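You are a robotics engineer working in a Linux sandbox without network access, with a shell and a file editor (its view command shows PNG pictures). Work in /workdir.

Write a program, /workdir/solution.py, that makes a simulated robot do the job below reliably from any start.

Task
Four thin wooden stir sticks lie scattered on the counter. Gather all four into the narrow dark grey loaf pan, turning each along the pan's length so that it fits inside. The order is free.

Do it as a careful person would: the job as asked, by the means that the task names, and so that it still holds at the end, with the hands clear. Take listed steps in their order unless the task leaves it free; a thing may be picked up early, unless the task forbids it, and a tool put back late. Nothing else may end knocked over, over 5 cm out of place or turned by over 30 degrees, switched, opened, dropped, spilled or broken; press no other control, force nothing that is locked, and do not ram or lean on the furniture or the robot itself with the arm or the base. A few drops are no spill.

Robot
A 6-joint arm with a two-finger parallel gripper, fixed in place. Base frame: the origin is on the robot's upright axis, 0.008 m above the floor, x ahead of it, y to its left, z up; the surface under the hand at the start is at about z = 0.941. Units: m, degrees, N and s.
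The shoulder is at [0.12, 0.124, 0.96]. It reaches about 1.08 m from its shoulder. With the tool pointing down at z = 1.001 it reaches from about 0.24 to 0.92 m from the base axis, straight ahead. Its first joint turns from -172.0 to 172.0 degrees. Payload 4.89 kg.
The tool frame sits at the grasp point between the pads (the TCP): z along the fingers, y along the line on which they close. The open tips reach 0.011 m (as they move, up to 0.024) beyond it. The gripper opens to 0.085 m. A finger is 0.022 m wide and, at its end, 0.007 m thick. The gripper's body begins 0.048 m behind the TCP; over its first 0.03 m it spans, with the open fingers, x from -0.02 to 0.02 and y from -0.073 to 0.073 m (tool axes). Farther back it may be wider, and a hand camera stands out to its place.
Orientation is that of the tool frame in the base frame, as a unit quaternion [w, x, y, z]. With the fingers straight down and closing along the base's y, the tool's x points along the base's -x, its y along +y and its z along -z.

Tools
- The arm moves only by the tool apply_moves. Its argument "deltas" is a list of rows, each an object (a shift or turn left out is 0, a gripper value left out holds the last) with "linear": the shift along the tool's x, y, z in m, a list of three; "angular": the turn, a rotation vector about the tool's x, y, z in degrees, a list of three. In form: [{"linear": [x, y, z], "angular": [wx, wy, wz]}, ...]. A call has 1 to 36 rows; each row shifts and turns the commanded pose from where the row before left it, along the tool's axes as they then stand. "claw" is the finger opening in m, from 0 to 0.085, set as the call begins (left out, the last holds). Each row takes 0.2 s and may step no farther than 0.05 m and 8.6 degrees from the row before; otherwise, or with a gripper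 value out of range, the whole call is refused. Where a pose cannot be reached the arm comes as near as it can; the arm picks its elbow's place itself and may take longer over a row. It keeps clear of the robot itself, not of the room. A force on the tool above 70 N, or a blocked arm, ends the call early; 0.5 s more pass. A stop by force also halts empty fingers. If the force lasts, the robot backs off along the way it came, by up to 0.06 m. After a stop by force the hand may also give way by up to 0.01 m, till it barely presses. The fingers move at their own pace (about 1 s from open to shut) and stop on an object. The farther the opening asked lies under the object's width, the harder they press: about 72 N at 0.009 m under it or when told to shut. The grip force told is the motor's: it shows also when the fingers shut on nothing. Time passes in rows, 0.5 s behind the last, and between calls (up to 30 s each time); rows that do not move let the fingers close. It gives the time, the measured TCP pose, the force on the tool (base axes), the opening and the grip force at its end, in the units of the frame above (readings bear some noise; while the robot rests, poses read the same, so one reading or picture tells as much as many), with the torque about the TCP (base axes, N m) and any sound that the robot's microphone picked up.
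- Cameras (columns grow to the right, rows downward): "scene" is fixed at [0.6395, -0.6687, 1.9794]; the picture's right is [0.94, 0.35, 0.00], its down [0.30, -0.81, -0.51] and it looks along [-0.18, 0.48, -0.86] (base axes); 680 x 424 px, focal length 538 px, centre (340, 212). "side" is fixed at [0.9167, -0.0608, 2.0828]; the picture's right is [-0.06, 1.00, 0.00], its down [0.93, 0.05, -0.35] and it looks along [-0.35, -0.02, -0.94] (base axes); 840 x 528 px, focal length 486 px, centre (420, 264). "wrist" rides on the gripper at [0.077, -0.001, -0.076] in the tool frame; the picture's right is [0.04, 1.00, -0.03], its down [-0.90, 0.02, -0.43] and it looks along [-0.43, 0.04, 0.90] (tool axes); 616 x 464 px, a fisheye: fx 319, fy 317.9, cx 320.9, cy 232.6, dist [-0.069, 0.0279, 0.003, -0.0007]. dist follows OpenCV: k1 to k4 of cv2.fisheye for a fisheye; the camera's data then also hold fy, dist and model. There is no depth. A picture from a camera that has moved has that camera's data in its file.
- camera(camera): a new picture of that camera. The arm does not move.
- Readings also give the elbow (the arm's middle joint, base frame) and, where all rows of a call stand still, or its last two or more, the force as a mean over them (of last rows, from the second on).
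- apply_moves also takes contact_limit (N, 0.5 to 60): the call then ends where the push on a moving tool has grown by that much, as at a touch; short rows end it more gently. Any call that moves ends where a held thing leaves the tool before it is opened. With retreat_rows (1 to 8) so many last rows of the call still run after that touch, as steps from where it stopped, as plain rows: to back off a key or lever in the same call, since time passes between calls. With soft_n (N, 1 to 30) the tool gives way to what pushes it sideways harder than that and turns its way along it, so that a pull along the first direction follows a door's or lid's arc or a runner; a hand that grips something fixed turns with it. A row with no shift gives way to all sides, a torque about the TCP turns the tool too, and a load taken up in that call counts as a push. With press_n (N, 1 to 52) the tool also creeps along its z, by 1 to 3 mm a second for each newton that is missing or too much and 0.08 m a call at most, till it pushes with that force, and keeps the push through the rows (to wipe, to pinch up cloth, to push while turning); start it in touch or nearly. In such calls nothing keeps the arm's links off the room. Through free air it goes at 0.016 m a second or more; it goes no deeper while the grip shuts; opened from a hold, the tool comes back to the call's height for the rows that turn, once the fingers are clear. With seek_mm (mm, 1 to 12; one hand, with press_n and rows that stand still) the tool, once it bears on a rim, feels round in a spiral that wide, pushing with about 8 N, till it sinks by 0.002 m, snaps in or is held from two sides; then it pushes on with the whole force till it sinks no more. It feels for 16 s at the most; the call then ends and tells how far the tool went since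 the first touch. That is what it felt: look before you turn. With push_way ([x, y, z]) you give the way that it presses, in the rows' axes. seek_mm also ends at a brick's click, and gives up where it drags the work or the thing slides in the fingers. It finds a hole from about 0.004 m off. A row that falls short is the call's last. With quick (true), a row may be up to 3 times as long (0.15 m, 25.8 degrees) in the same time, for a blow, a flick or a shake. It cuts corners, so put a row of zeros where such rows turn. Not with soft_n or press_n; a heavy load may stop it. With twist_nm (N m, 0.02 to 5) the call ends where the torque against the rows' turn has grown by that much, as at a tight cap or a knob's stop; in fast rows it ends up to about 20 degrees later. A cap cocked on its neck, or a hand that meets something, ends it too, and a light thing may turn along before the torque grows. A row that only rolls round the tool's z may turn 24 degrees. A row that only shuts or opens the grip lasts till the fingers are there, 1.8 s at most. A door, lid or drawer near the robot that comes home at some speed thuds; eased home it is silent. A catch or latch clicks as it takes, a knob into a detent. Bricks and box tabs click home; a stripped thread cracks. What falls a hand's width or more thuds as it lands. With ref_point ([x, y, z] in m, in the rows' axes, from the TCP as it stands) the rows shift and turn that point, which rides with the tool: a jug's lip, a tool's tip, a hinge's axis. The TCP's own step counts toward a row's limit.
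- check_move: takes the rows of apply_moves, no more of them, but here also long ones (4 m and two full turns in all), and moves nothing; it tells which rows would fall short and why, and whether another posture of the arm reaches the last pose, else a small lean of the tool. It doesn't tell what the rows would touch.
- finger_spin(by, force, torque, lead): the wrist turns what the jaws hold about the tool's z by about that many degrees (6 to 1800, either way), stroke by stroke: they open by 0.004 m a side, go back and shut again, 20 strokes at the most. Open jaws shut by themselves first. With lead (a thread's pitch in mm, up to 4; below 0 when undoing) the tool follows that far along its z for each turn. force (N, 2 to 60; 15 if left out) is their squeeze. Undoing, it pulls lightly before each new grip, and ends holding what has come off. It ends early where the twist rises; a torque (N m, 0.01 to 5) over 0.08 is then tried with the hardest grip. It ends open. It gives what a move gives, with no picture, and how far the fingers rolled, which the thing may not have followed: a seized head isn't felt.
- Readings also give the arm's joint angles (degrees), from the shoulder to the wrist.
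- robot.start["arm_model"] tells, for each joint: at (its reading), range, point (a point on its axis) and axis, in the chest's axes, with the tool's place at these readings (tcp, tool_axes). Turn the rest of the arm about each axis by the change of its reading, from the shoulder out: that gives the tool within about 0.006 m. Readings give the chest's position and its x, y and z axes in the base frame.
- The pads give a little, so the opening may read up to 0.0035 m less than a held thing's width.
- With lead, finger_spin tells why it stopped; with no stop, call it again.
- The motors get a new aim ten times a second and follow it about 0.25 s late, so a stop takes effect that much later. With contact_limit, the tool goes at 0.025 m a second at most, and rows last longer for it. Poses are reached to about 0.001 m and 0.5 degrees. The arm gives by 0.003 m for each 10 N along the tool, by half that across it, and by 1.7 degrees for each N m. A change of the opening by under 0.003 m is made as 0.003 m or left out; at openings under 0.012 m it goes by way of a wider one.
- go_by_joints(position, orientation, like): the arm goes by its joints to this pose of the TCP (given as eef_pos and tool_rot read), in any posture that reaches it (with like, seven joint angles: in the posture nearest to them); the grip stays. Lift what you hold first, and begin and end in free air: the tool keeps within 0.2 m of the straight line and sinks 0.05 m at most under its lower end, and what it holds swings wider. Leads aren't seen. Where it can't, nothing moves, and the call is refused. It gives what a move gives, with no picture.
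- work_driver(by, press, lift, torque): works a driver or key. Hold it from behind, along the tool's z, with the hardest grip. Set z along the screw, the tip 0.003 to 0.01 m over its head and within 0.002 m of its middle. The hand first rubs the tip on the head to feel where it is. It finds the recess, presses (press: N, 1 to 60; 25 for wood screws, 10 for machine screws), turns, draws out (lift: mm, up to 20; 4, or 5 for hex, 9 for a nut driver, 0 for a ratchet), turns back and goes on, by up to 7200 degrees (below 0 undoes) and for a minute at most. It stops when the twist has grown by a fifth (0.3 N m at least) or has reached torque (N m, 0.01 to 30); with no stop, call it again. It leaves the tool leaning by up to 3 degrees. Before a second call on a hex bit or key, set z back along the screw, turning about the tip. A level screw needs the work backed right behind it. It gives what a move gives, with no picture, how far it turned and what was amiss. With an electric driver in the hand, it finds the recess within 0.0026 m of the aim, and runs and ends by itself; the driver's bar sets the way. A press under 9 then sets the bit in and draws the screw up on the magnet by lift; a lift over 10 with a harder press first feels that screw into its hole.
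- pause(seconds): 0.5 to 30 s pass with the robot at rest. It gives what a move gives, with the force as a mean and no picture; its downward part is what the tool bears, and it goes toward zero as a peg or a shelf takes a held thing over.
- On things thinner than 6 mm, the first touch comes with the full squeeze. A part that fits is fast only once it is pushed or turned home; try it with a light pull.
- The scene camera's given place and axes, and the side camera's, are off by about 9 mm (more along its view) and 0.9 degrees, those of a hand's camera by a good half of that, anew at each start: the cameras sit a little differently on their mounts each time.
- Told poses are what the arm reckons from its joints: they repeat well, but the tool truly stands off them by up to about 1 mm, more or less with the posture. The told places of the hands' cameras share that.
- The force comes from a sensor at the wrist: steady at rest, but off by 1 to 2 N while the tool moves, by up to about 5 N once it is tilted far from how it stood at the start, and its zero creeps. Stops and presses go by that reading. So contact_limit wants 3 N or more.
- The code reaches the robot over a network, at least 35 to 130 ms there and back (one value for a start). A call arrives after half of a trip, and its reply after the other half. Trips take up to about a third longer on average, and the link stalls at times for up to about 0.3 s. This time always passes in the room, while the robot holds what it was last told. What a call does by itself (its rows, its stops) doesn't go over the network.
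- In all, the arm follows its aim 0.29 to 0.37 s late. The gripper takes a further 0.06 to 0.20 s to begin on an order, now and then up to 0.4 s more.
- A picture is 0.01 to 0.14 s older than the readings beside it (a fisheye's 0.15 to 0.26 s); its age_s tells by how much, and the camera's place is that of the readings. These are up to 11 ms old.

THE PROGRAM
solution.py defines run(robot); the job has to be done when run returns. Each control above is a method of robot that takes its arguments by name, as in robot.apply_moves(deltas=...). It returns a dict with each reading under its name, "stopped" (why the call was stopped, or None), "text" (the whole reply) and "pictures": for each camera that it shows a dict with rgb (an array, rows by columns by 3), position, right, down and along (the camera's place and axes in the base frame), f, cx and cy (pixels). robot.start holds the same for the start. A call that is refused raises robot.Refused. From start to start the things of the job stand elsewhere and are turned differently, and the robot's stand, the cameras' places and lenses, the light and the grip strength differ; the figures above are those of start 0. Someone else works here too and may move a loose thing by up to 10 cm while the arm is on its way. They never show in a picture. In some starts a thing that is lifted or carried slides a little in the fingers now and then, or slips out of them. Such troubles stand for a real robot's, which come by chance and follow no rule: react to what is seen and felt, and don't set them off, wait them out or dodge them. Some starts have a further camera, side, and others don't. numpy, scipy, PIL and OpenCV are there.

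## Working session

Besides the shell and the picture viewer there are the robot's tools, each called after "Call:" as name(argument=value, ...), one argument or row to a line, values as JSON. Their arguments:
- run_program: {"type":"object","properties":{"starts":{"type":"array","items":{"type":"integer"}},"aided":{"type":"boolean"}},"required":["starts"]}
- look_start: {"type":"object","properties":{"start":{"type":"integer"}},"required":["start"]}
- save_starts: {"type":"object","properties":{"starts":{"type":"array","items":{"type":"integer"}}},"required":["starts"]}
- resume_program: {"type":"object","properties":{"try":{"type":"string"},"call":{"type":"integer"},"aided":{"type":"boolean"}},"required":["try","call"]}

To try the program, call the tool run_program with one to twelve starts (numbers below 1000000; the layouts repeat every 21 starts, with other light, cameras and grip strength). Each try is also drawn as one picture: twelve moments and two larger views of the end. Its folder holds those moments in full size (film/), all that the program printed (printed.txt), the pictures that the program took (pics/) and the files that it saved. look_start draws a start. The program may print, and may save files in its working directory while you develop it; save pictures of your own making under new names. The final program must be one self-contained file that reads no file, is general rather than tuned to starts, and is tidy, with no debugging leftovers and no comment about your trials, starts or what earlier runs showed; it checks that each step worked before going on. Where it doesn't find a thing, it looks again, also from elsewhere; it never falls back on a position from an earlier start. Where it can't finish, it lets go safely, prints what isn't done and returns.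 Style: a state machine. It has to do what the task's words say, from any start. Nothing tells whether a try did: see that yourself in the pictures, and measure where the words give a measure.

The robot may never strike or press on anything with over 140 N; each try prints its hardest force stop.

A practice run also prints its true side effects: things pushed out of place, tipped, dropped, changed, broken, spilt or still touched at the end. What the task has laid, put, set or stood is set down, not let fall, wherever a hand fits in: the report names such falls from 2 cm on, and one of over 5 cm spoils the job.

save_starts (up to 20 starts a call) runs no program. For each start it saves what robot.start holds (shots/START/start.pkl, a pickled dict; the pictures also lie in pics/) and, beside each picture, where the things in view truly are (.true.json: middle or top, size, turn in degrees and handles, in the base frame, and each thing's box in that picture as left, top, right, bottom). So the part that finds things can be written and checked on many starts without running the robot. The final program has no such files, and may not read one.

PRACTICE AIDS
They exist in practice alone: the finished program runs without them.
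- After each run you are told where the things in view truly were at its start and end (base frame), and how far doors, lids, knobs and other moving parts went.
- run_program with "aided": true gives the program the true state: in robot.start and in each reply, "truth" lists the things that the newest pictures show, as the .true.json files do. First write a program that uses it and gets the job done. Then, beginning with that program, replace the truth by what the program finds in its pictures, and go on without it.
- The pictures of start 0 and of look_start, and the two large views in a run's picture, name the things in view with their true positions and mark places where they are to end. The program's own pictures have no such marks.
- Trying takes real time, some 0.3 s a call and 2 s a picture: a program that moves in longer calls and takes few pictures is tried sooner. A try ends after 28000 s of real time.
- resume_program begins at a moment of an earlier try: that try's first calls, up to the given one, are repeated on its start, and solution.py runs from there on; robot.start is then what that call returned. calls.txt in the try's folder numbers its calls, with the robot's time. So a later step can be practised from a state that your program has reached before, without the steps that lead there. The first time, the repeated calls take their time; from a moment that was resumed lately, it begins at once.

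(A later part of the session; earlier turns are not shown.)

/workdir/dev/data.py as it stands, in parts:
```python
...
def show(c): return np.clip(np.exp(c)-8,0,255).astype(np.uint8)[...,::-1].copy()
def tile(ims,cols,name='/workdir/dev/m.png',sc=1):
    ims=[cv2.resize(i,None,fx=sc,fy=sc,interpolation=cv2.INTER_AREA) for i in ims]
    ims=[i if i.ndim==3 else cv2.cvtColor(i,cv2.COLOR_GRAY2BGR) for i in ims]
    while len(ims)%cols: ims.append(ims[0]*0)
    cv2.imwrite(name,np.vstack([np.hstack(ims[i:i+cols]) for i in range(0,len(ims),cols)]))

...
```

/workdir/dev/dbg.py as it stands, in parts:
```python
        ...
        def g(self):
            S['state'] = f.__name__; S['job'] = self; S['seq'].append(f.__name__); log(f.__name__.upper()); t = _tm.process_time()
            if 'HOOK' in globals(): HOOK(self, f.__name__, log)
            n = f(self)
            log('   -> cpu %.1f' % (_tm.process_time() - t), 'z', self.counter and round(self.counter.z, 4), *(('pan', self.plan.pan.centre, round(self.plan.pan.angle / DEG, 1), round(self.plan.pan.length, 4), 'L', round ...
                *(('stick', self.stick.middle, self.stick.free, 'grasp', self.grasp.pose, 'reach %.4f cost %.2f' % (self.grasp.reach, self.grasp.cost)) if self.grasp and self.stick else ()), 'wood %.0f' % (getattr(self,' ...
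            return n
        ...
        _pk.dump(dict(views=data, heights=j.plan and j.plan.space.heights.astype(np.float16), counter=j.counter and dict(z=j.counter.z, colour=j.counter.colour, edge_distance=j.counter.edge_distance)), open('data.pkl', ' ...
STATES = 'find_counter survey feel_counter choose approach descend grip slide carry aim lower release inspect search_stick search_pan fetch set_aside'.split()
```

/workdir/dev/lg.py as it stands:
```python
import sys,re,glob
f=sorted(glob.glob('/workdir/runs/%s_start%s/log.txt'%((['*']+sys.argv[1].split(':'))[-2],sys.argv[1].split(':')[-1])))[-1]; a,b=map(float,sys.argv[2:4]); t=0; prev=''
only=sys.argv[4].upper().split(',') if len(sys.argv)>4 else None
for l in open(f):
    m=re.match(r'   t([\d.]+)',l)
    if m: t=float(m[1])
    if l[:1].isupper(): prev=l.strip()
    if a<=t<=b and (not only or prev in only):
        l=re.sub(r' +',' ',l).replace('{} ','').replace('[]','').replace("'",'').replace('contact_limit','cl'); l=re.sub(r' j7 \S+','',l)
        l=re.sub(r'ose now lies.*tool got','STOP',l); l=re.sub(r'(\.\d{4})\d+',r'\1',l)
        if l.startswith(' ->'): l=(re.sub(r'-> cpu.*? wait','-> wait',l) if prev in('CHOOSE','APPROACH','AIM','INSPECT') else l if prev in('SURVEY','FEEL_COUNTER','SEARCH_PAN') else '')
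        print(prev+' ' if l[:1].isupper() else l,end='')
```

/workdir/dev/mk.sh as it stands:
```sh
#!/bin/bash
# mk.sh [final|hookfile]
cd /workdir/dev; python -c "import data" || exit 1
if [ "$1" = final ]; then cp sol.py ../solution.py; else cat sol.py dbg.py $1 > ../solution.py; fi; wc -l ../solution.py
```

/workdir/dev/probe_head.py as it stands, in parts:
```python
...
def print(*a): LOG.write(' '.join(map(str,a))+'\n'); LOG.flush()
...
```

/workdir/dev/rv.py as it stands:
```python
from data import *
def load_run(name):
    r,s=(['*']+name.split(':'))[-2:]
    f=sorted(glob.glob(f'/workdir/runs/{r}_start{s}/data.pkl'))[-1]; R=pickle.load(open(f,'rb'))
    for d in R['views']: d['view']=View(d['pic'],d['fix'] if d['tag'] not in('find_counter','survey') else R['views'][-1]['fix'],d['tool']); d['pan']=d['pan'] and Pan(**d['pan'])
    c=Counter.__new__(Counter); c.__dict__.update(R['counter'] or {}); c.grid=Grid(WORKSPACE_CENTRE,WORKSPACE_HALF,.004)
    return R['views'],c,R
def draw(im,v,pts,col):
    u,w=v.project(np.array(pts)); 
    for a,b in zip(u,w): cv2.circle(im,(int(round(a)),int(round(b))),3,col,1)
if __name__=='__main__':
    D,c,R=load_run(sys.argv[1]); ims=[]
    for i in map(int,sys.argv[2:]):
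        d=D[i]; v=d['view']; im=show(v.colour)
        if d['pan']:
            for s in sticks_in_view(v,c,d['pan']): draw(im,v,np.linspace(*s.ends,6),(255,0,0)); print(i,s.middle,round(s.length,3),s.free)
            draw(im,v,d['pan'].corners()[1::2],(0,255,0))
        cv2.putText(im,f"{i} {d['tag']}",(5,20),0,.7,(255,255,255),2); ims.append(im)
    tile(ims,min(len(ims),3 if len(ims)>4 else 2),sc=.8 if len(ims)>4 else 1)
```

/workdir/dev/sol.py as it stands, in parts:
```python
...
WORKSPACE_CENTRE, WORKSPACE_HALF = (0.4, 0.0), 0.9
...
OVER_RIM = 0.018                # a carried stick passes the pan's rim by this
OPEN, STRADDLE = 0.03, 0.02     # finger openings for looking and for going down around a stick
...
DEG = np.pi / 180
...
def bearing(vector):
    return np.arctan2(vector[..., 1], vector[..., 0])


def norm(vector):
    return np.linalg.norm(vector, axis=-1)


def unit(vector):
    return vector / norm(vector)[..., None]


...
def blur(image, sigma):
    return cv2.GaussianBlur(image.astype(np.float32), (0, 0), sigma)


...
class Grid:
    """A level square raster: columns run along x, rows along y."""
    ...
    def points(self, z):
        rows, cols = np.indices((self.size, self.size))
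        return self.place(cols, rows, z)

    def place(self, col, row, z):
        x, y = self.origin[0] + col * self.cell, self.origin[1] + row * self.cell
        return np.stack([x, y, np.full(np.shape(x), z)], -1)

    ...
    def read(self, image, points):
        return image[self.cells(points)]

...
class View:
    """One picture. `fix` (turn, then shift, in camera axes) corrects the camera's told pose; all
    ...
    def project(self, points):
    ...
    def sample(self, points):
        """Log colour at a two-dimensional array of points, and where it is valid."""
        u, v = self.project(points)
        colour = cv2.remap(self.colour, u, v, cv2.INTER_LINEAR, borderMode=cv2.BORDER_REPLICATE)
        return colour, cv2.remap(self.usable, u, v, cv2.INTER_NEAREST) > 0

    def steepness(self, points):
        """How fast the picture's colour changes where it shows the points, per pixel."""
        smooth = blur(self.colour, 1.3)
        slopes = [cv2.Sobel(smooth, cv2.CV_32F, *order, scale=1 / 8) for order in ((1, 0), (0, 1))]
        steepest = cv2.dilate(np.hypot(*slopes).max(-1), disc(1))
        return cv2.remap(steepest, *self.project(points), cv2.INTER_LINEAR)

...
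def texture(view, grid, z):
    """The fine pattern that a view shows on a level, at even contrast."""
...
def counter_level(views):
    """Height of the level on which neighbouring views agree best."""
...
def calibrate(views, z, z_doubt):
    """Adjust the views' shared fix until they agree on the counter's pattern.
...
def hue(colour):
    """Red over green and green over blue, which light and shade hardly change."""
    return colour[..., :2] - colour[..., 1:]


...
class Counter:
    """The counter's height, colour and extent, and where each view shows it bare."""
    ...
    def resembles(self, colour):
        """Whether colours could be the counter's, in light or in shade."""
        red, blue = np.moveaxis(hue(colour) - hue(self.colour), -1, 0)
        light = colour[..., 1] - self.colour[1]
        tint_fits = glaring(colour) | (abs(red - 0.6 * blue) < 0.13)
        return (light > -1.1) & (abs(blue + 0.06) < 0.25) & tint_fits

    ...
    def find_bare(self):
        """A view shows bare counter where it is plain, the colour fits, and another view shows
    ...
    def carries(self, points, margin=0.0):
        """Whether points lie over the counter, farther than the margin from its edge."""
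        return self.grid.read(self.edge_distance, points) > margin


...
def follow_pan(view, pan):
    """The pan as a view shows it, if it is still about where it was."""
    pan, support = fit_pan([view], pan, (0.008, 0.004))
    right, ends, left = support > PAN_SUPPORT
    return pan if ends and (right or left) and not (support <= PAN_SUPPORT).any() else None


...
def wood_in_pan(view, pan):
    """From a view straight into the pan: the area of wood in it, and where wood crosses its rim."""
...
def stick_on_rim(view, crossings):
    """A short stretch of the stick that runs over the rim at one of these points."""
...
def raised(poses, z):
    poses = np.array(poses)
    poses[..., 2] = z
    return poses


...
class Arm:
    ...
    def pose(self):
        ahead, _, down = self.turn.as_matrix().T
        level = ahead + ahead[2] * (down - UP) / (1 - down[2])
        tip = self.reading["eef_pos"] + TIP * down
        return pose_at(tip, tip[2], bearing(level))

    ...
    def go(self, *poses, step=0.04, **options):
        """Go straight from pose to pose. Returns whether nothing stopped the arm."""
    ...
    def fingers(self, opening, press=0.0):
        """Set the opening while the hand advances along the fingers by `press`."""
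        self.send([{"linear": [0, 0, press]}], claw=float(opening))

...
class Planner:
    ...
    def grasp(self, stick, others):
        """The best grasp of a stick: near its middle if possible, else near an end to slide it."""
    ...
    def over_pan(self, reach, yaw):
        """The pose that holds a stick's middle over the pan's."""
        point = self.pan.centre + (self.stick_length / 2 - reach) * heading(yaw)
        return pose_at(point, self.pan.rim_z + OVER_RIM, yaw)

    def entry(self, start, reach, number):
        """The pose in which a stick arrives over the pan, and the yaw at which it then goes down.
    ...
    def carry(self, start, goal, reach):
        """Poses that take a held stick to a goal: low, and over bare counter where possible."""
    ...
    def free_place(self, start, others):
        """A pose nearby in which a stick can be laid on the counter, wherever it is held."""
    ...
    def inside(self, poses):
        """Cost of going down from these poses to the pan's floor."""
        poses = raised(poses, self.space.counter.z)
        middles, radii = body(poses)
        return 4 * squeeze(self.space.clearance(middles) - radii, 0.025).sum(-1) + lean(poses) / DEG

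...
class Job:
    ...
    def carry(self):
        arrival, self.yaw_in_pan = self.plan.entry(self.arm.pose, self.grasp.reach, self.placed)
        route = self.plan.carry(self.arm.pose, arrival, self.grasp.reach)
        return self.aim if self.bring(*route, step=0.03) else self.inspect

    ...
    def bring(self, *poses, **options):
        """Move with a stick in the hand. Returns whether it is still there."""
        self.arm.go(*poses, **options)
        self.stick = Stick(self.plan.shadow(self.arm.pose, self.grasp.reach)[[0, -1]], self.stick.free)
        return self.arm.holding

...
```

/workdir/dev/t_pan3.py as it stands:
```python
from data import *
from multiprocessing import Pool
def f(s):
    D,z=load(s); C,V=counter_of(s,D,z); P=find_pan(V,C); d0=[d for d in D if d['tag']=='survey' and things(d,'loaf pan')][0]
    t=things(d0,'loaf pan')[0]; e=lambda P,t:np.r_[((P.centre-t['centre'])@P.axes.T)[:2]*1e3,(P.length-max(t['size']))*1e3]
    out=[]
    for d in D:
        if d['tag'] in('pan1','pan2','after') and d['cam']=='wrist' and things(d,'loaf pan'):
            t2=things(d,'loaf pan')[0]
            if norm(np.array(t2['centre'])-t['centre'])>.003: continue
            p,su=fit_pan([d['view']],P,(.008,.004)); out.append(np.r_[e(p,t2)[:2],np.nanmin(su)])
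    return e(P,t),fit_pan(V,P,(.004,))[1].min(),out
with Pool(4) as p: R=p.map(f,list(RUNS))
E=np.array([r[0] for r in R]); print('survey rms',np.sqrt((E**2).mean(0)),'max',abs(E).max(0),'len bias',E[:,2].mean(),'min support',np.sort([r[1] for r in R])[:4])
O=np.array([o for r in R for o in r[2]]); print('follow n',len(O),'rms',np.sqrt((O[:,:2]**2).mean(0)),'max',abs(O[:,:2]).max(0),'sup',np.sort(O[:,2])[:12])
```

View /workdir/dev/m.png

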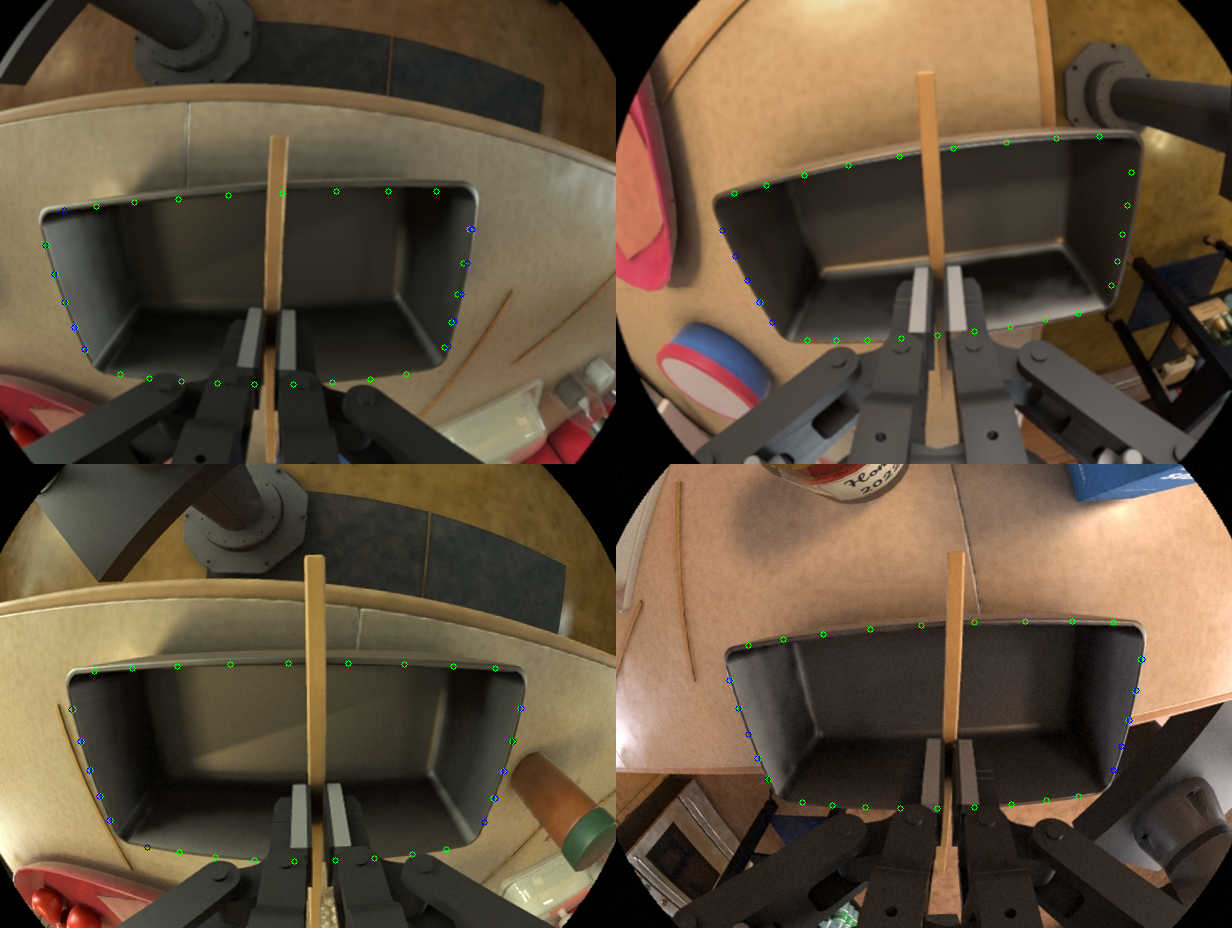

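```bash
cd /workdir/dev && python lg.py 42 60 140 carry,fetch,set_aside,inspect | cut -c1-130; python - <<'E'
from rv import *
D,c,R=load_run('42'); ims=[]
for i in (13,14,16,18):
    d=D[i]; v=d['view']; im=show(v.colour); w,cr=wood_in_pan(v,d['pan'])
    if len(cr): s=stick_on_rim(v,cr); draw(im,v,np.linspace(*s.ends,5),(255,0,0)); print(i,len(cr),s.middle,bearing(s.direction))
    ims.append(im)
D,c,R=load_run('59')
for i in (0,2):
    v=D[i]['view']; im=show(v.colour); P=c.grid.points(c.z); draw(im,v,P[(c.edge_distance>0)&(c.edge_distance<.005)][::3],(0,255,0)); ims.append(im)
tile(ims,3,sc=.8)
E
```

```text
CARRY  t82.7 n17 [ 0.574 -0.0237 1.0337 2.4222] F [-0.1, 0.1, 0.1] w 0.0044 0.0 ng left the tool; the commanded pose is now the me
INSPECT  t85.1 n8 [ 0.574 -0.0232 1.161 2.4222] F [0.2, -0.5, -0.2] w 0.0047 0.2 
 t86.8 n5 {claw: 0.03} [ 0.6299 -0.0547 1.1616 2.4222] F [0.1, 0.4, 0.0] w 0.0296 0.1 
 pic 13
 -> wait 3 placed 0 stick [ 0.5741 -0.1128 1.014 ] [False False] grasp [ 0.4326 -0.2395 0.9414 2.2716] reach 0.0822 cost 0.00 wood
FETCH  t88.9 n6 {claw: 0.03} [ 0.6211 -0.1533 1.161 2.4241] F [0.1, -0.3, 0.2] w 0.0296 0.0 
 pic 14
INSPECT  t90.9 n6 {claw: 0.03} [ 0.6297 -0.0537 1.1618 2.4241] F [-0.1, -0.8, 0.1] w 0.0296 0.0 
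 pic 15
 -> wait 3 placed 0 stick [ 0.5741 -0.1128 1.014 ] [False False] grasp [ 0.4326 -0.2395 0.9414 2.2716] reach 0.0822 cost 0.00 wood
FETCH  t93.0 n6 {claw: 0.03} [ 0.6208 -0.1537 1.1617 2.4241] F [-0.1, -0.1, 0.0] w 0.0296 0.2 
 pic 16
INSPECT  t95.1 n6 {claw: 0.03} [ 0.6302 -0.053 1.1616 2.4241] F [-0.2, -0.4, -0.4] w 0.0296 0.1 
 pic 17
 -> wait 3 placed 0 stick [ 0.574 -0.113 1.014] [False False] grasp [ 0.4326 -0.2395 0.9414 2.2716] reach 0.0822 cost 0.00 wood 10
FETCH  t97.2 n6 {claw: 0.03} [ 0.6207 -0.1538 1.1617 2.4241] F [-0.2, 0.2, -0.1] w 0.0296 0.0 
 pic 18
 t100.6 n13 {claw: 0.02} [ 0.5759 -0.1099 1.0324 2.6114] F [0.0, -0.6, 0.1] w 0.0196 0.1 
 t102.3 n5 {cl: 5} [ 0.5759 -0.1099 1.0198 2.6196] F [0.0, -0.3, 0.4] w 0.0196 0.0 
 t104.8 n14 {cl: 4} [ 0.5762 -0.11 1.0144 2.6215] F [-0.4, 0.2, 0.4] w 0.0196 0.1 STOP 
 t106.4 n1 {claw: 0.0094} [ 0.5761 -0.1101 1.0144 2.6215] F [-0.4, -0.3, 3.2] w 0.0091 0.2 
 t108.0 n1 {claw: 0.0044} [ 0.5759 -0.1101 1.0144 2.6215] F [-0.6, -1.0, 2.7] w 0.0061 12.2 
SET_ASIDE  t113.4 n19 [ 0.4565 -0.23 1.0981 3.4022] F [0.4, -0.1, -0.1] w 0.0061 12.6 
 t120.9 n34 {cl: 8} [ 0.4561 -0.2299 0.9419 3.4022] F [0.1, -0.2, 0.6] w 0.0061 12.5 
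 t122.5 n1 {claw: 0.02} [ 0.4562 -0.23 0.9439 3.4022] F [0.1, -0.5, 0.5] w 0.0199 0.6 
13 6 [ 0.5751 -0.1125  1.014 ] 2.4434609527920603
14 2 [ 0.4951 -0.0468  1.014 ] 2.5830872929516078
16 2 [ 0.4951 -0.0468  1.014 ] 2.5830872929516078
18 1 [ 0.576 -0.11   1.014] 2.6179938779914944
```

View /workdir/dev/m.png

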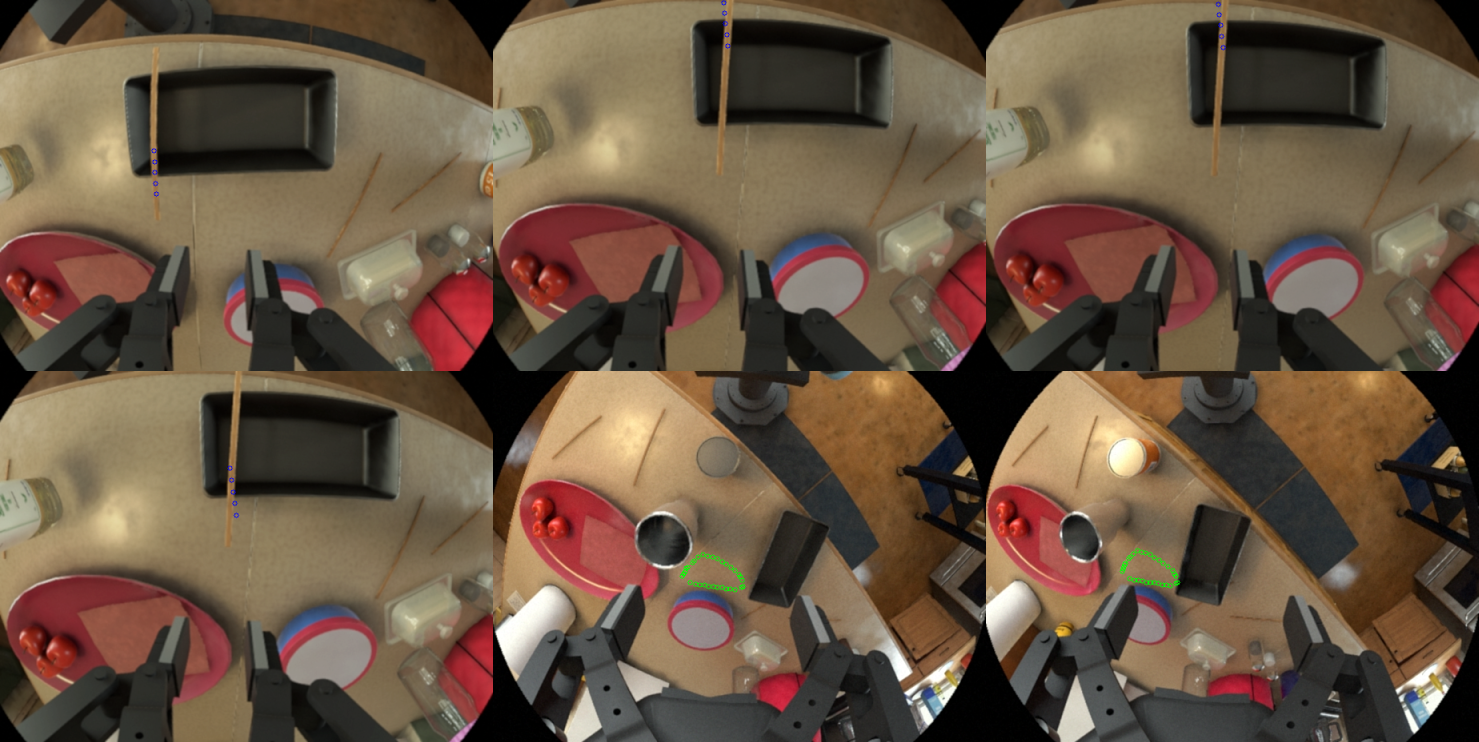

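```bash
cd /workdir/dev && cat > t_c1.py <<'E'
from rv import *
ims=[]
for name in sys.argv[1:]:
    D,c,R=load_run(name); fix=np.zeros(6); V=[View(d['pic'],fix,d['tool']) for d in D[:3]]
    z,spots=calibrate(V,counter_level(V),.02); C=Counter(z,V,spots); P=C.grid.points(z); v=V[1]; col,val=v.sample(P); st=v.steepness(P)
    fine=Grid(WORKSPACE_CENTRE,WORKSPACE_HALF,.002); g=[texture(v,fine,z)[0] for v in V]; sh=blur(cv2.pyrDown(g[0]*g[1]),5)
    print(name,round(z,4),len(spots),'steep at spots',np.percentile(v.steepness(spots[None]),(25,50,75,90)).round(4),'agree',np.percentile(C.grid.read(sh,spots),(25,50,75)).round(2),'bare',C.bare.sum())
    im=show(col); m=np.dstack([val&C.resembles(col),val&(st<.02),sh>.3]).astype(np.uint8)*255
    ims+=[im[80:370,150:440],m[80:370,150:440]]
tile(ims[:8],4,sc=1.2)
E
python t_c1.py 59 56 42 55 47 54 010:2 010:12
```

```text
59 0.9688 221 steep at spots [0.0093 0.0133 0.0196 0.0583] agree [0.36 0.44 0.5 ] bare 560
56 0.8655 246 steep at spots [0.0103 0.0159 0.0373 0.0794] agree [0.38 0.45 0.52] bare 12540
42 0.9339 327 steep at spots [0.0061 0.0089 0.0176 0.0437] agree [0.47 0.6  0.66] bare 19162
55 0.9451 267 steep at spots [0.0049 0.0077 0.0141 0.0356] agree [0.42 0.51 0.56] bare 15218
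47 0.9658 382 steep at spots [0.0082 0.0121 0.0233 0.0645] agree [0.45 0.55 0.62] bare 20780
54 0.8485 289 steep at spots [0.0104 0.0135 0.0236 0.0638] agree [0.4  0.47 0.52] bare 14476
010:2 0.8527 313 steep at spots [0.0049 0.0074 0.0156 0.0455] agree [0.41 0.61 0.68] bare 19083
010:12 0.8498 395 steep at spots [0.0071 0.0097 0.0203 0.064 ] agree [0.47 0.58 0.65] bare 21042
```

View /workdir/dev/m.png

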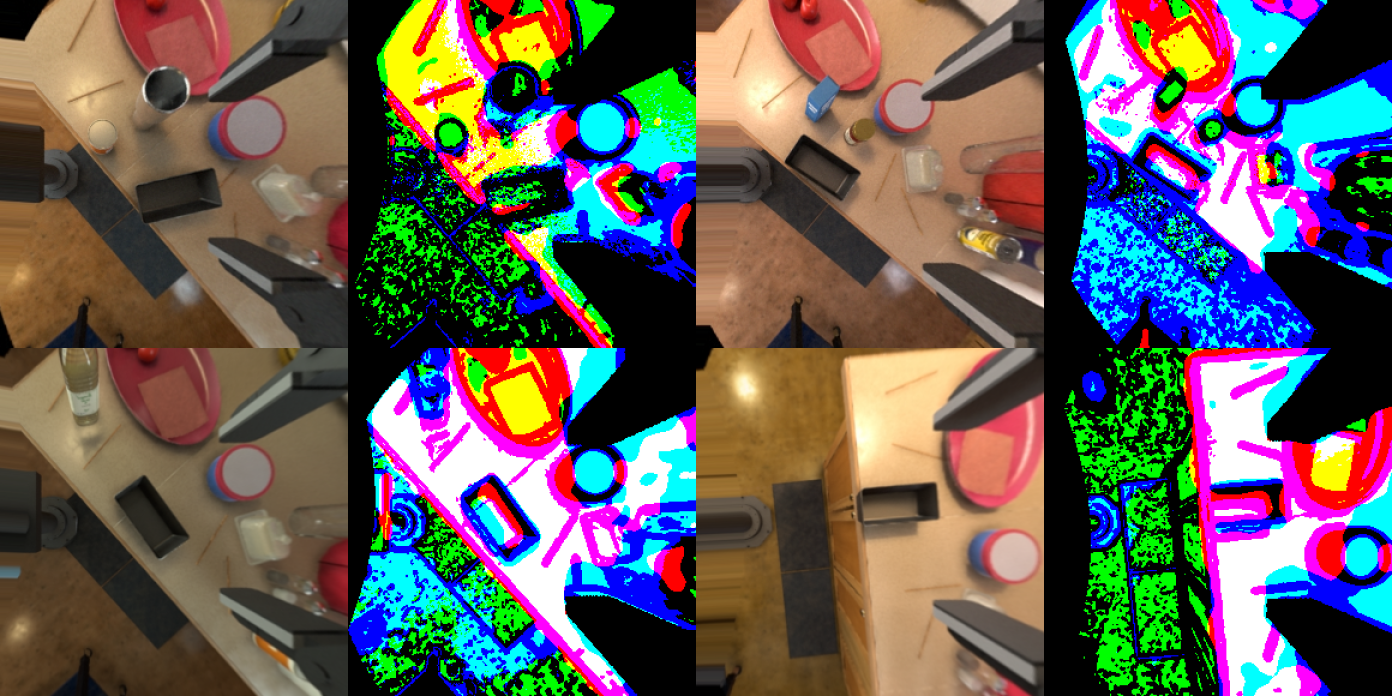

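```bash
cd /workdir/dev && cat > t_c2.py <<'E'
from rv import *
D,c,R=load_run('59'); fix=np.zeros(6); V=[View(d['pic'],fix,d['tool']) for d in D[:3]]
z,spots=calibrate(V,counter_level(V),.02); C=Counter(z,V,spots); print(np.exp(C.colour)-8,hue(C.colour))
for v in V:
    col,val=v.sample(spots[None]); h=hue(col[val]); print(np.percentile(h,(10,25,50,75,90),axis=0).T.round(2))
    print([hue(v.sample(np.array([[[x,y,z]]]))[0][0,0]).round(2).tolist() for x,y in((.3,-.35),(.35,-.2),(.55,-.05),(.72,-.08),(.7,.2))])
im=show(V[1].colour); draw(im,V[1],spots,(255,0,0)); tile([im,show(V[0].colour)],2)
E
python t_c2.py
```

```text
[167.1315 119.5194  89.6445] [0.3173 0.2669]
[[0.15 0.17 0.19 0.23 0.67]
 [0.08 0.23 0.29 0.31 0.32]]
[[0.17000000178813934, 0.2800000011920929], [0.18000000715255737, 0.27000001072883606], [0.20999999344348907, 0.28999999165534973], [0.2199999988079071, 0.2800000011920929], [0.1599999964237213, 0.25]]
[[0.15 0.17 0.19 0.22 0.66]
 [0.09 0.25 0.29 0.31 0.32]]
[[0.17000000178813934, 0.30000001192092896], [0.17000000178813934, 0.28999999165534973], [0.1899999976158142, 0.2800000011920929], [0.20999999344348907, 0.28999999165534973], [0.18000000715255737, 0.27000001072883606]]
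[[0.15 0.17 0.2  0.22 0.63]
 [0.08 0.25 0.28 0.31 0.32]]
[[0.1599999964237213, 0.30000001192092896], [0.1599999964237213, 0.3100000023841858], [0.20999999344348907, 0.3100000023841858], [0.1899999976158142, 0.2800000011920929], [0.18000000715255737, 0.27000001072883606]]
```

View /workdir/dev/m.png

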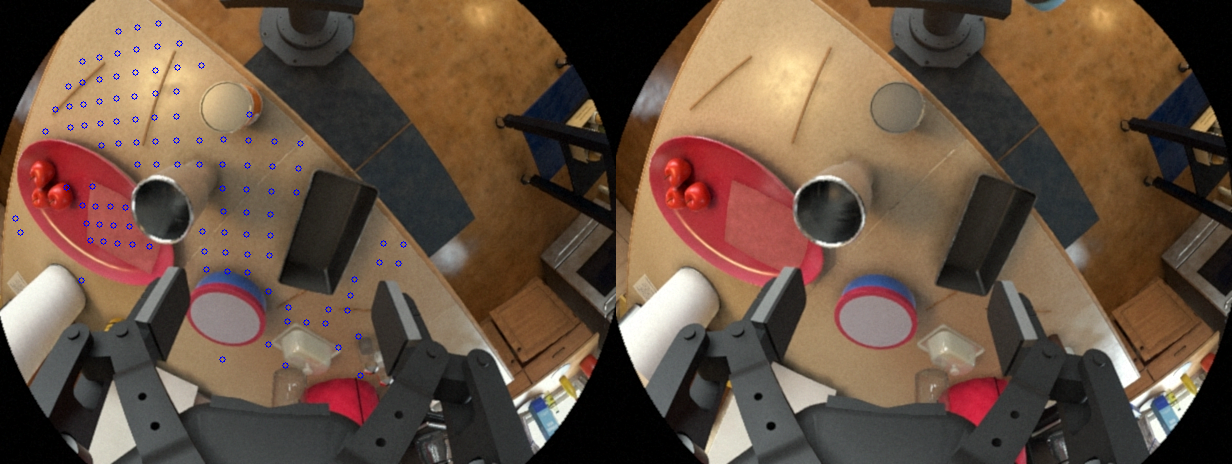

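```bash
cd /workdir/dev && cat > ed.py <<'E'
def sub(f,a,b):
    import glob
    f=glob.glob(f'/workdir/dev/{f}*.py')[0]; s=open(f).read(); assert s.count(a)==1,(f,a,s.count(a)); open(f,'w').write(s.replace(a,b))
E
python - <<'E'
from ed import sub
sub('p2','''        self.colour = np.median(np.concatenate([colour[valid] for colour, valid in samples]), 0)
        self.bare_in_view = self.find_bare()
''','''        colours = np.concatenate([colour[valid] for colour, valid in samples])
        red, blue = np.median(hue(colours), 0)
        self.colour = np.median(colours[:, 1]) + np.array([red, 0, -blue])
        self.bare_in_view = self.find_bare(spots)
''')
sub('p2','def find_bare(self):','def find_bare(self, spots):')
sub('p2','''        plains = [valid & self.resembles(colour) & (view.steepness(self.grid.points(self.z)) < 0.02)
''','''        noise = max(0.02, 2.5 * np.percentile([view.steepness(spots[None]) for view in self.views], 30))
        plains = [valid & self.resembles(colour) & (view.steepness(self.grid.points(self.z)) < noise)
''')
sub('p1','''        return cv2.remap(steepest, *self.project(points), cv2.INTER_LINEAR)''','''        return cv2.remap(steepest, *self.project(points), cv2.INTER_LINEAR, borderValue=1)''')
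sub('p7','''self.inside(ends)[:, None] + np.cos(arrivals[..., 3] - self.pan.angle) ** 2
                 + 0.05 * abs(arrivals[..., 3] - start[3]))''','''self.inside(ends)[:, None] + np.cos(turns) ** 2
                 + 0.05 * abs(arrivals[..., 3] - start[3]))''')
sub('p7','''        ends = self.over_pan(reach, self.pan.angle + self.slant * (-1) ** number + np.array([0, np.pi]))
        turns = np.arange(-80, 81, 20) * DEG
        arrivals = ends[:, None] + np.outer(turns, (0, 0, 0, 1))
''','''        slant = self.slant * (-1) ** number
        ends = self.over_pan(reach, self.pan.angle + slant + np.array([0, np.pi]))
        turns = np.array([-55, -35, 0, 35, 55]) * DEG
        arrivals = ends[:, None] + np.outer(turns - slant, (0, 0, 0, 1))
''')
sub('p3','''(unit(view.position - middles) * normals).sum(-1) < 0.15)''','''(unit(view.position - middles) * normals).sum(-1) < 0.18)''')
sub('p4','(depth > 0.0045), 8)','(depth > 0.0035), 8)')
sub('p4','wood & (depth < 0.006)','wood & (depth < 0.007)')
sub('p4','np.linspace(-0.025, 0.025, 21)','np.linspace(-0.035, 0.035, 21)')
sub('p8','''        return pan is not None or self.previous == self.search_pan
''','''        sure, self.pan_just_found = pan is not None or self.pan_just_found, False
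        return sure
''')
sub('p8','''            state, self.previous = state(), state
''','''            state = state()
''')
sub('p8','''        self.previous = None            # state
''','')
sub('p8','''        self.yaw_in_pan = None
''','''        self.yaw_in_pan = None
        self.pan_just_found = False
''')
sub('p8','''        self.plan.pan = pan
        return self.carry if self.arm.holding else self.inspect
''','''        self.plan.pan, self.pan_just_found = pan, True
        return self.carry if self.arm.holding else self.inspect
''')
sub('p8','''            ring = ring[self.counter.carries(ring, -0.1)]
''','''            ring = ring[self.counter.carries(ring, -0.1 if self.plan else -0.05 - 0.05 * self.visits["survey"])]
''')
sub('p8','''        if not self.arm.go(*poses, **options):
            raise GiveUp''','''        while not self.arm.go(*poses, **options):
            if not self.arm.has_lost:
                raise GiveUp''')
sub('p6','''    @property
    def holding(self):
        lost = "left the tool" in (self.reading["stopped"] or "")
        return not lost and self''','''    @property
    def has_lost(self):
        return "left the tool" in (self.reading["stopped"] or "")

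    @property
    def holding(self):
        return not self.has_lost and self''')
E
python t_c1.py 59 56 54; python t_st.py survey | cut -c1-160; python t_pan3.py
```

```text
59 0.9688 221 steep at spots [0.0093 0.0133 0.0196 0.0583] agree [0.36 0.44 0.5 ] bare 12106
56 0.8655 246 steep at spots [0.0103 0.0159 0.0373 0.0794] agree [0.38 0.45 0.52] bare 15350
54 0.8485 289 steep at spots [0.0104 0.0135 0.0236 0.0638] agree [0.4  0.47 0.52] bare 16438
0 0.5s ok ok ok ok
1 0.5s ok [-1 -1|-3] ok ok
2 0.5s ok ok ok ok
3 0.5s [4 -3?|0] ok ok ok
4 0.5s ok ok ok ok
5 0.5s ok ok ok ok
6 0.5s ok ok ok ok
8 0.5s ok ok ok [0 4|1]
9 0.5s ok ok ok ok
10 0.5s ok ok ok ok
12 0.5s ok ok ok ok
13 0.5s [4 -4|-2] ok ok ok
14 0.5s [5 0|-0] ok ok ok
16 0.5s ok ok ok ok
17 0.5s ok ok ok ok
19 0.5s ok [4 0?|-2] ok ok
survey rms [0.8662 0.4675 1.3905] max [1.7114 1.0333 2.3353] len bias -1.163241938656209 min support [0.7561 0.7812 0.7925 0.84  ]
follow n 157 rms [0.9693 0.6683] max [3.2325 2.1257] sup [0.5    0.6    0.625  0.6667 0.7143 0.7143 0.8    0.8    0.8    0.8    0.8    0.8   ]
```

```bash
cd /workdir/dev && python - <<'E'
from ed import sub
sub('p8','''        while not self.arm.go(*poses, **options):
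            if not self.arm.has_lost:
                raise GiveUp''','''        if not self.arm.go(*poses, **options):
            raise GiveUp''')
sub('p6','''    @property
    def has_lost(self):
        return "left the tool" in (self.reading["stopped"] or "")

    @property
    def holding(self):
        return not self.has_lost and self''','''    @property
    def holding(self):
        lost = "left the tool" in (self.reading["stopped"] or "")
        return not lost and self''')
sub('p8','''        self.yaw_in_pan = None
        self.pan_just_found = False
''','''        self.pickup = self.yaw_in_pan = None
        self.false_alarms = 0           # searches in a row that found the pan where it had been
''')
sub('p8','''        """Whether the pan's place is sure, by this view or by the search just before it."""
        pan = follow_pan(view, self.plan.pan)
        self.plan.pan = pan or self.plan.pan
        sure, self.pan_just_found = pan is not None or self.pan_just_found, False
        return sure
''','''        """Whether the pan is in its place. A close view that misses it counts no more once a
        search has proved such views wrong."""
        pan = follow_pan(view, self.plan.pan)
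        self.plan.pan = pan or self.plan.pan
        return pan is not None or self.pan_shows_badly
''')
sub('p8','''        self.false_alarms = 0           # searches in a row that found the pan where it had been
''','''        self.pan_shows_badly = False
''')
sub('p8','''        self.plan.pan, self.pan_just_found = pan, True
        return self.carry if self.arm.holding else self.inspect
''','''        self.pan_shows_badly = norm(pan.centre - self.plan.pan.centre) < 0.006
        self.plan.pan = pan
        return self.inspect
''')
sub('p8','''        arrival, self.yaw_in_pan = self.plan.entry(self.arm.pose, self.grasp.reach, self.placed)
        route = self.plan.carry(self.arm.pose, arrival, self.grasp.reach)
''','''        self.pickup = self.arm.pose
        arrival, self.yaw_in_pan = self.plan.entry(self.pickup, self.grasp.reach, self.placed)
        route = self.plan.carry(self.pickup, arrival, self.grasp.reach)
''')
sub('p8','''            return self.search_pan
        self.grasp.reach = held''','''            return self.put_back
        self.grasp.reach = held''')
sub('p8','''        return self.search_pan if self.bring(above, step=0.01) else self.inspect
''','''        return self.put_back

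    def put_back(self):
        """The pan isn't where it was: free the hand before looking for it."""
        self.lay_down(self.pickup, self.plan.pan.rim_z + OVER_RIM)
        return self.search_pan
''')
sub('p8','''        place = self.plan.free_place(self.arm.pose, self.waiting)
        route = self.plan.carry(self.arm.pose, raised(place, self.plan.pan.rim_z + 0.085), self.grasp.reach)
        if not (self.bring(*route, step=0.02) and self.bring(place, step=0.005, contact_limit=8)):
            return self.inspect
        self.arm.fingers(STRADDLE, press=-0.002)
        return self.search_stick
''','''        self.lay_down(self.plan.free_place(self.arm.pose, self.waiting), self.plan.pan.rim_z + 0.085)
        return self.inspect
''')
sub('p8','''    def travel(self, goal):''','''    def lay_down(self, place, z):
        """Carry the stick at a height of z to a place on the counter, and let go of it there."""
        route = self.plan.carry(self.arm.pose, raised(place, z), self.grasp.reach)
        if self.bring(*route, step=0.02) and self.bring(raised(place, self.counter.z), step=0.005, contact_limit=8):
            self.arm.fingers(STRADDLE, press=-0.002)

    def travel(self, goal):''')
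sub('p8','''            self.plan.failed_grasps.append(self.grasp.pose)
            return self.search_pan
''','''            self.plan.failed_grasps.append(self.grasp.pose)
            return self.inspect
''')
sub('p8','''        if self.arm.pose[2] < self.plan.pan.rim_z - 0.008:
            return self.release
        return self.put_back
''','''        return self.release if self.arm.pose[2] < self.plan.pan.rim_z - 0.008 else self.put_back
''')
E
sed -i 's/fetch set_aside/fetch set_aside put_back/' dbg.py; ./mk.sh
```

```text
1303 ../solution.py
```

Call:
run_program(
  starts=[42,55,59,47,56],
)

```text
start 42: the program ran to its end; ended at 261 s after 123 calls; force stops 0; side effects: none; picture: runs/014_start42/film.png
truly, at the start (base frame, m): stir stick middle [0.862, 0.211, 0.942], turned -2.0 degrees; loaf pan middle [0.582, -0.013, 0.977], turned 144.0 degrees; stir stick middle [0.44, -0.25, 0.942], turned 40.0 degrees; stir stick middle [0.314, -0.45, 0.942], turned 33.0 degrees; stir stick middle [0.806, 0.06, 0.942], turned 32.0 degrees; lid middle [0.385, -0.359, 1.22], turned 168.0 degrees; vegetable oil bottle middle [0.385, -0.359, 1.083], turned 168.0 degrees
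truly, at the end (base frame, m): stir stick middle [0.583, -0.014, 0.953], turned -31.0 degrees; loaf pan middle [0.583, -0.014, 0.977], turned 144.0 degrees; stir stick middle [0.585, -0.014, 0.947], turned 149.0 degrees; stir stick middle [0.584, -0.014, 0.956], turned -41.0 degrees; stir stick middle [0.585, -0.013, 0.95], turned -41.0 degrees; lid middle [0.385, -0.359, 1.22], turned 168.0 degrees; vegetable oil bottle middle [0.385, -0.359, 1.083], turned 168.0 degrees; tin lid middle [0.866, -0.147, 0.996], turned -87.0 degrees; cookie tin middle [0.866, -0.147, 0.971], turned -87.0 degrees; napkin middle [0.676, -0.391, 0.946], its own corners [[0.557, -0.454, 0.946], [0.708, -0.519, 0.946], [0.789, -0.331, 0.952], [0.64, -0.267, 0.951]], 100% lying open
All four sticks lie in the pan.
INIT choose approach descend grip slide carry inspect search_stick OK OK OK OK choose

start 55: the program ran to its end; ended at 812 s after 397 calls; force stops 0; side effects: none; picture: runs/014_start55/film.png
truly, at the start (base frame, m): stir stick middle [0.874, 0.369, 0.944], turned 18.0 degrees; loaf pan middle [0.738, -0.051, 0.978], turned 85.0 degrees; stir stick middle [0.844, -0.232, 0.944], turned 107.0 degrees; stir stick middle [0.82, -0.465, 0.944], turned 67.0 degrees; stir stick middle [0.893, 0.222, 0.944], turned 84.0 degrees
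truly, at the end (base frame, m): stir stick middle [0.874, 0.369, 0.944], turned 18.0 degrees; loaf pan middle [0.738, -0.051, 0.978], turned 85.0 degrees; stir stick middle [0.844, -0.232, 0.944], turned 107.0 degrees; stir stick middle [0.735, -0.055, 0.948], turned 91.0 degrees; stir stick middle [0.825, 0.237, 0.944], turned 84.0 degrees; butter dish cover middle [1.02, 0.312, 0.992], turned 19.0 degrees; jar lid middle [1.142, 0.404, 1.162], turned -6.0 degrees; butter middle [1.02, 0.312, 0.963], turned 19.0 degrees; pepper shaker middle [0.986, 0.444, 1.0], turned -6.0 degrees; butter dish middle [1.02, 0.312, 0.948], turned 19.0 degrees; tin lid middle [1.084, 0.105, 0.997], turned -25.0 degrees
Not done: only 1 of the 4 sticks were laid into the pan (no progress in the step 'search_pan').
INIT choose approach descend grip slide carry aim lower put_back search_pan inspect search_stick choose approach descend grip slide carry aim lower put_back search_pan inspect search_stick OK choose approach descend grip slide carry aim lower put_back search_pan inspect search_stick choose approach descend grip approach search_stick choose approach descend grip slide carry aim lower put_back search_pan inspect search_stick choose approach descend grip slide carry aim lower put_back search_pan inspect search_stick choose approach descend grip slide carry aim lower put_back search_pan inspect search_stick choose approach descend grip slide carry aim lower put_back search_pan inspect search_stick choose approach descend grip slide carry aim lower put_back search_pan inspect search_stick choose approach descend grip slide carry aim lower put_back search_pan inspect search_stick choose approach descend grip slide carry aim lower put_back search_pan inspect search_stick choose approach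 descend grip slide carry aim lower put_back

start 59: the program ran to its end; ended at 239 s after 104 calls; force stops 0; side effects: none; picture: runs/014_start59/film.png
truly, at the start (base frame, m): stir stick middle [0.892, 0.225, 0.976], turned -4.0 degrees; loaf pan middle [0.659, 0.063, 1.012], turned -103.0 degrees; stir stick middle [0.418, -0.275, 0.976], turned 68.0 degrees; stir stick middle [0.37, -0.494, 0.976], turned 27.0 degrees; stir stick middle [0.825, 0.052, 0.976], turned 42.0 degrees; food can middle [0.44, -0.103, 1.031], turned 9.0 degrees; steel tumbler middle [0.578, -0.184, 1.063], turned -123.0 degrees
truly, at the end (base frame, m): stir stick middle [0.66, 0.062, 0.986], turned 82.0 degrees; loaf pan middle [0.659, 0.063, 1.012], turned -103.0 degrees; stir stick middle [0.66, 0.063, 0.983], turned 71.0 degrees; stir stick middle [0.659, 0.063, 0.98], turned 82.0 degrees; stir stick middle [0.66, 0.063, 0.989], turned 73.0 degrees; tin lid middle [0.88, -0.136, 1.036], turned -3.0 degrees; steel tumbler middle [0.578, -0.184, 1.063], turned -123.0 degrees; cookie tin middle [0.88, -0.136, 1.008], turned -3.0 degrees; food can middle [0.44, -0.103, 1.031], turned 9.0 degrees; butter dish cover middle [1.029, 0.062, 1.025], turned -37.0 degrees; butter middle [1.029, 0.062, 0.995], turned -37.0 degrees; pepper shaker middle [1.005, 0.22, 1.03], turned -67.0 degrees; butter dish middle [1.029, 0.062, 0.98], turned -37.0 degrees
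All four sticks lie in the pan.
INIT OK OK OK OK choose

start 47: the program ran to its end; ended at 227 s after 101 calls; force stops 0; side effects: none; picture: runs/014_start47/film.png
truly, at the start (base frame, m): stir stick middle [0.796, 0.129, 0.964], turned -19.0 degrees; loaf pan middle [0.432, -0.093, 1.0], turned -40.0 degrees; stir stick middle [0.37, -0.306, 0.964], turned 54.0 degrees; stir stick middle [0.237, -0.499, 0.964], turned 21.0 degrees; stir stick middle [0.734, -0.002, 0.964], turned 19.0 degrees; jar of barley middle [0.642, -0.183, 1.053], turned -3.0 degrees
truly, at the end (base frame, m): stir stick middle [0.434, -0.095, 0.972], turned -52.0 degrees; loaf pan middle [0.434, -0.095, 1.0], turned -41.0 degrees; stir stick middle [0.433, -0.094, 0.975], turned 152.0 degrees; stir stick middle [0.437, -0.096, 0.968], turned -30.0 degrees; stir stick middle [0.434, -0.095, 0.978], turned -51.0 degrees; jar of barley middle [0.642, -0.183, 1.053], turned -3.0 degrees; spice jar middle [0.617, 0.034, 1.018], turned 71.0 degrees; napkin middle [0.578, -0.444, 0.968], its own corners [[0.453, -0.498, 0.967], [0.601, -0.576, 0.967], [0.696, -0.391, 0.971], [0.551, -0.315, 0.97]], 100% lying open
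All four sticks lie in the pan.
INIT OK OK OK OK choose

start 56: the program ran to its end; ended at 443 s after 238 calls; force stops 0; side effects: none; picture: runs/014_start56/film.png
truly, at the start (base frame, m): stir stick middle [0.825, 0.121, 0.864], turned -24.0 degrees; loaf pan middle [0.515, -0.023, 0.896], turned -56.0 degrees; stir stick middle [0.391, -0.279, 0.864], turned 50.0 degrees; stir stick middle [0.26, -0.408, 0.864], turned 20.0 degrees; stir stick middle [0.737, 0.007, 0.864], turned 24.0 degrees
truly, at the end (base frame, m): stir stick middle [0.513, -0.018, 0.874], turned -58.0 degrees; loaf pan middle [0.516, -0.023, 0.896], turned -56.0 degrees; stir stick middle [0.514, -0.011, 0.871], turned 133.0 degrees; stir stick middle [0.517, -0.021, 0.868], turned -50.0 degrees; stir stick middle [0.517, -0.023, 0.877], turned 128.0 degrees; pepper shaker middle [0.947, 0.077, 0.91], turned -50.0 degrees; can of soup middle [1.014, 0.204, 0.915], turned -46.0 degrees
truly, parts that move: right white cupboard door turns from 0 (shut) to 92 (open) degrees: 0 at the start, 0 to 0 on the way, 0 at the end
Not done: only 3 of the 4 sticks were laid into the pan (no progress in the step 'survey').
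INIT OK choose approach descend grip slide carry aim lower inspect search_stick choose approach descend grip slide carry inspect search_stick OK choose approach descend grip slide carry inspect search_stick choose approach descend grip slide carry inspect search_stick OK choose survey survey survey survey
```

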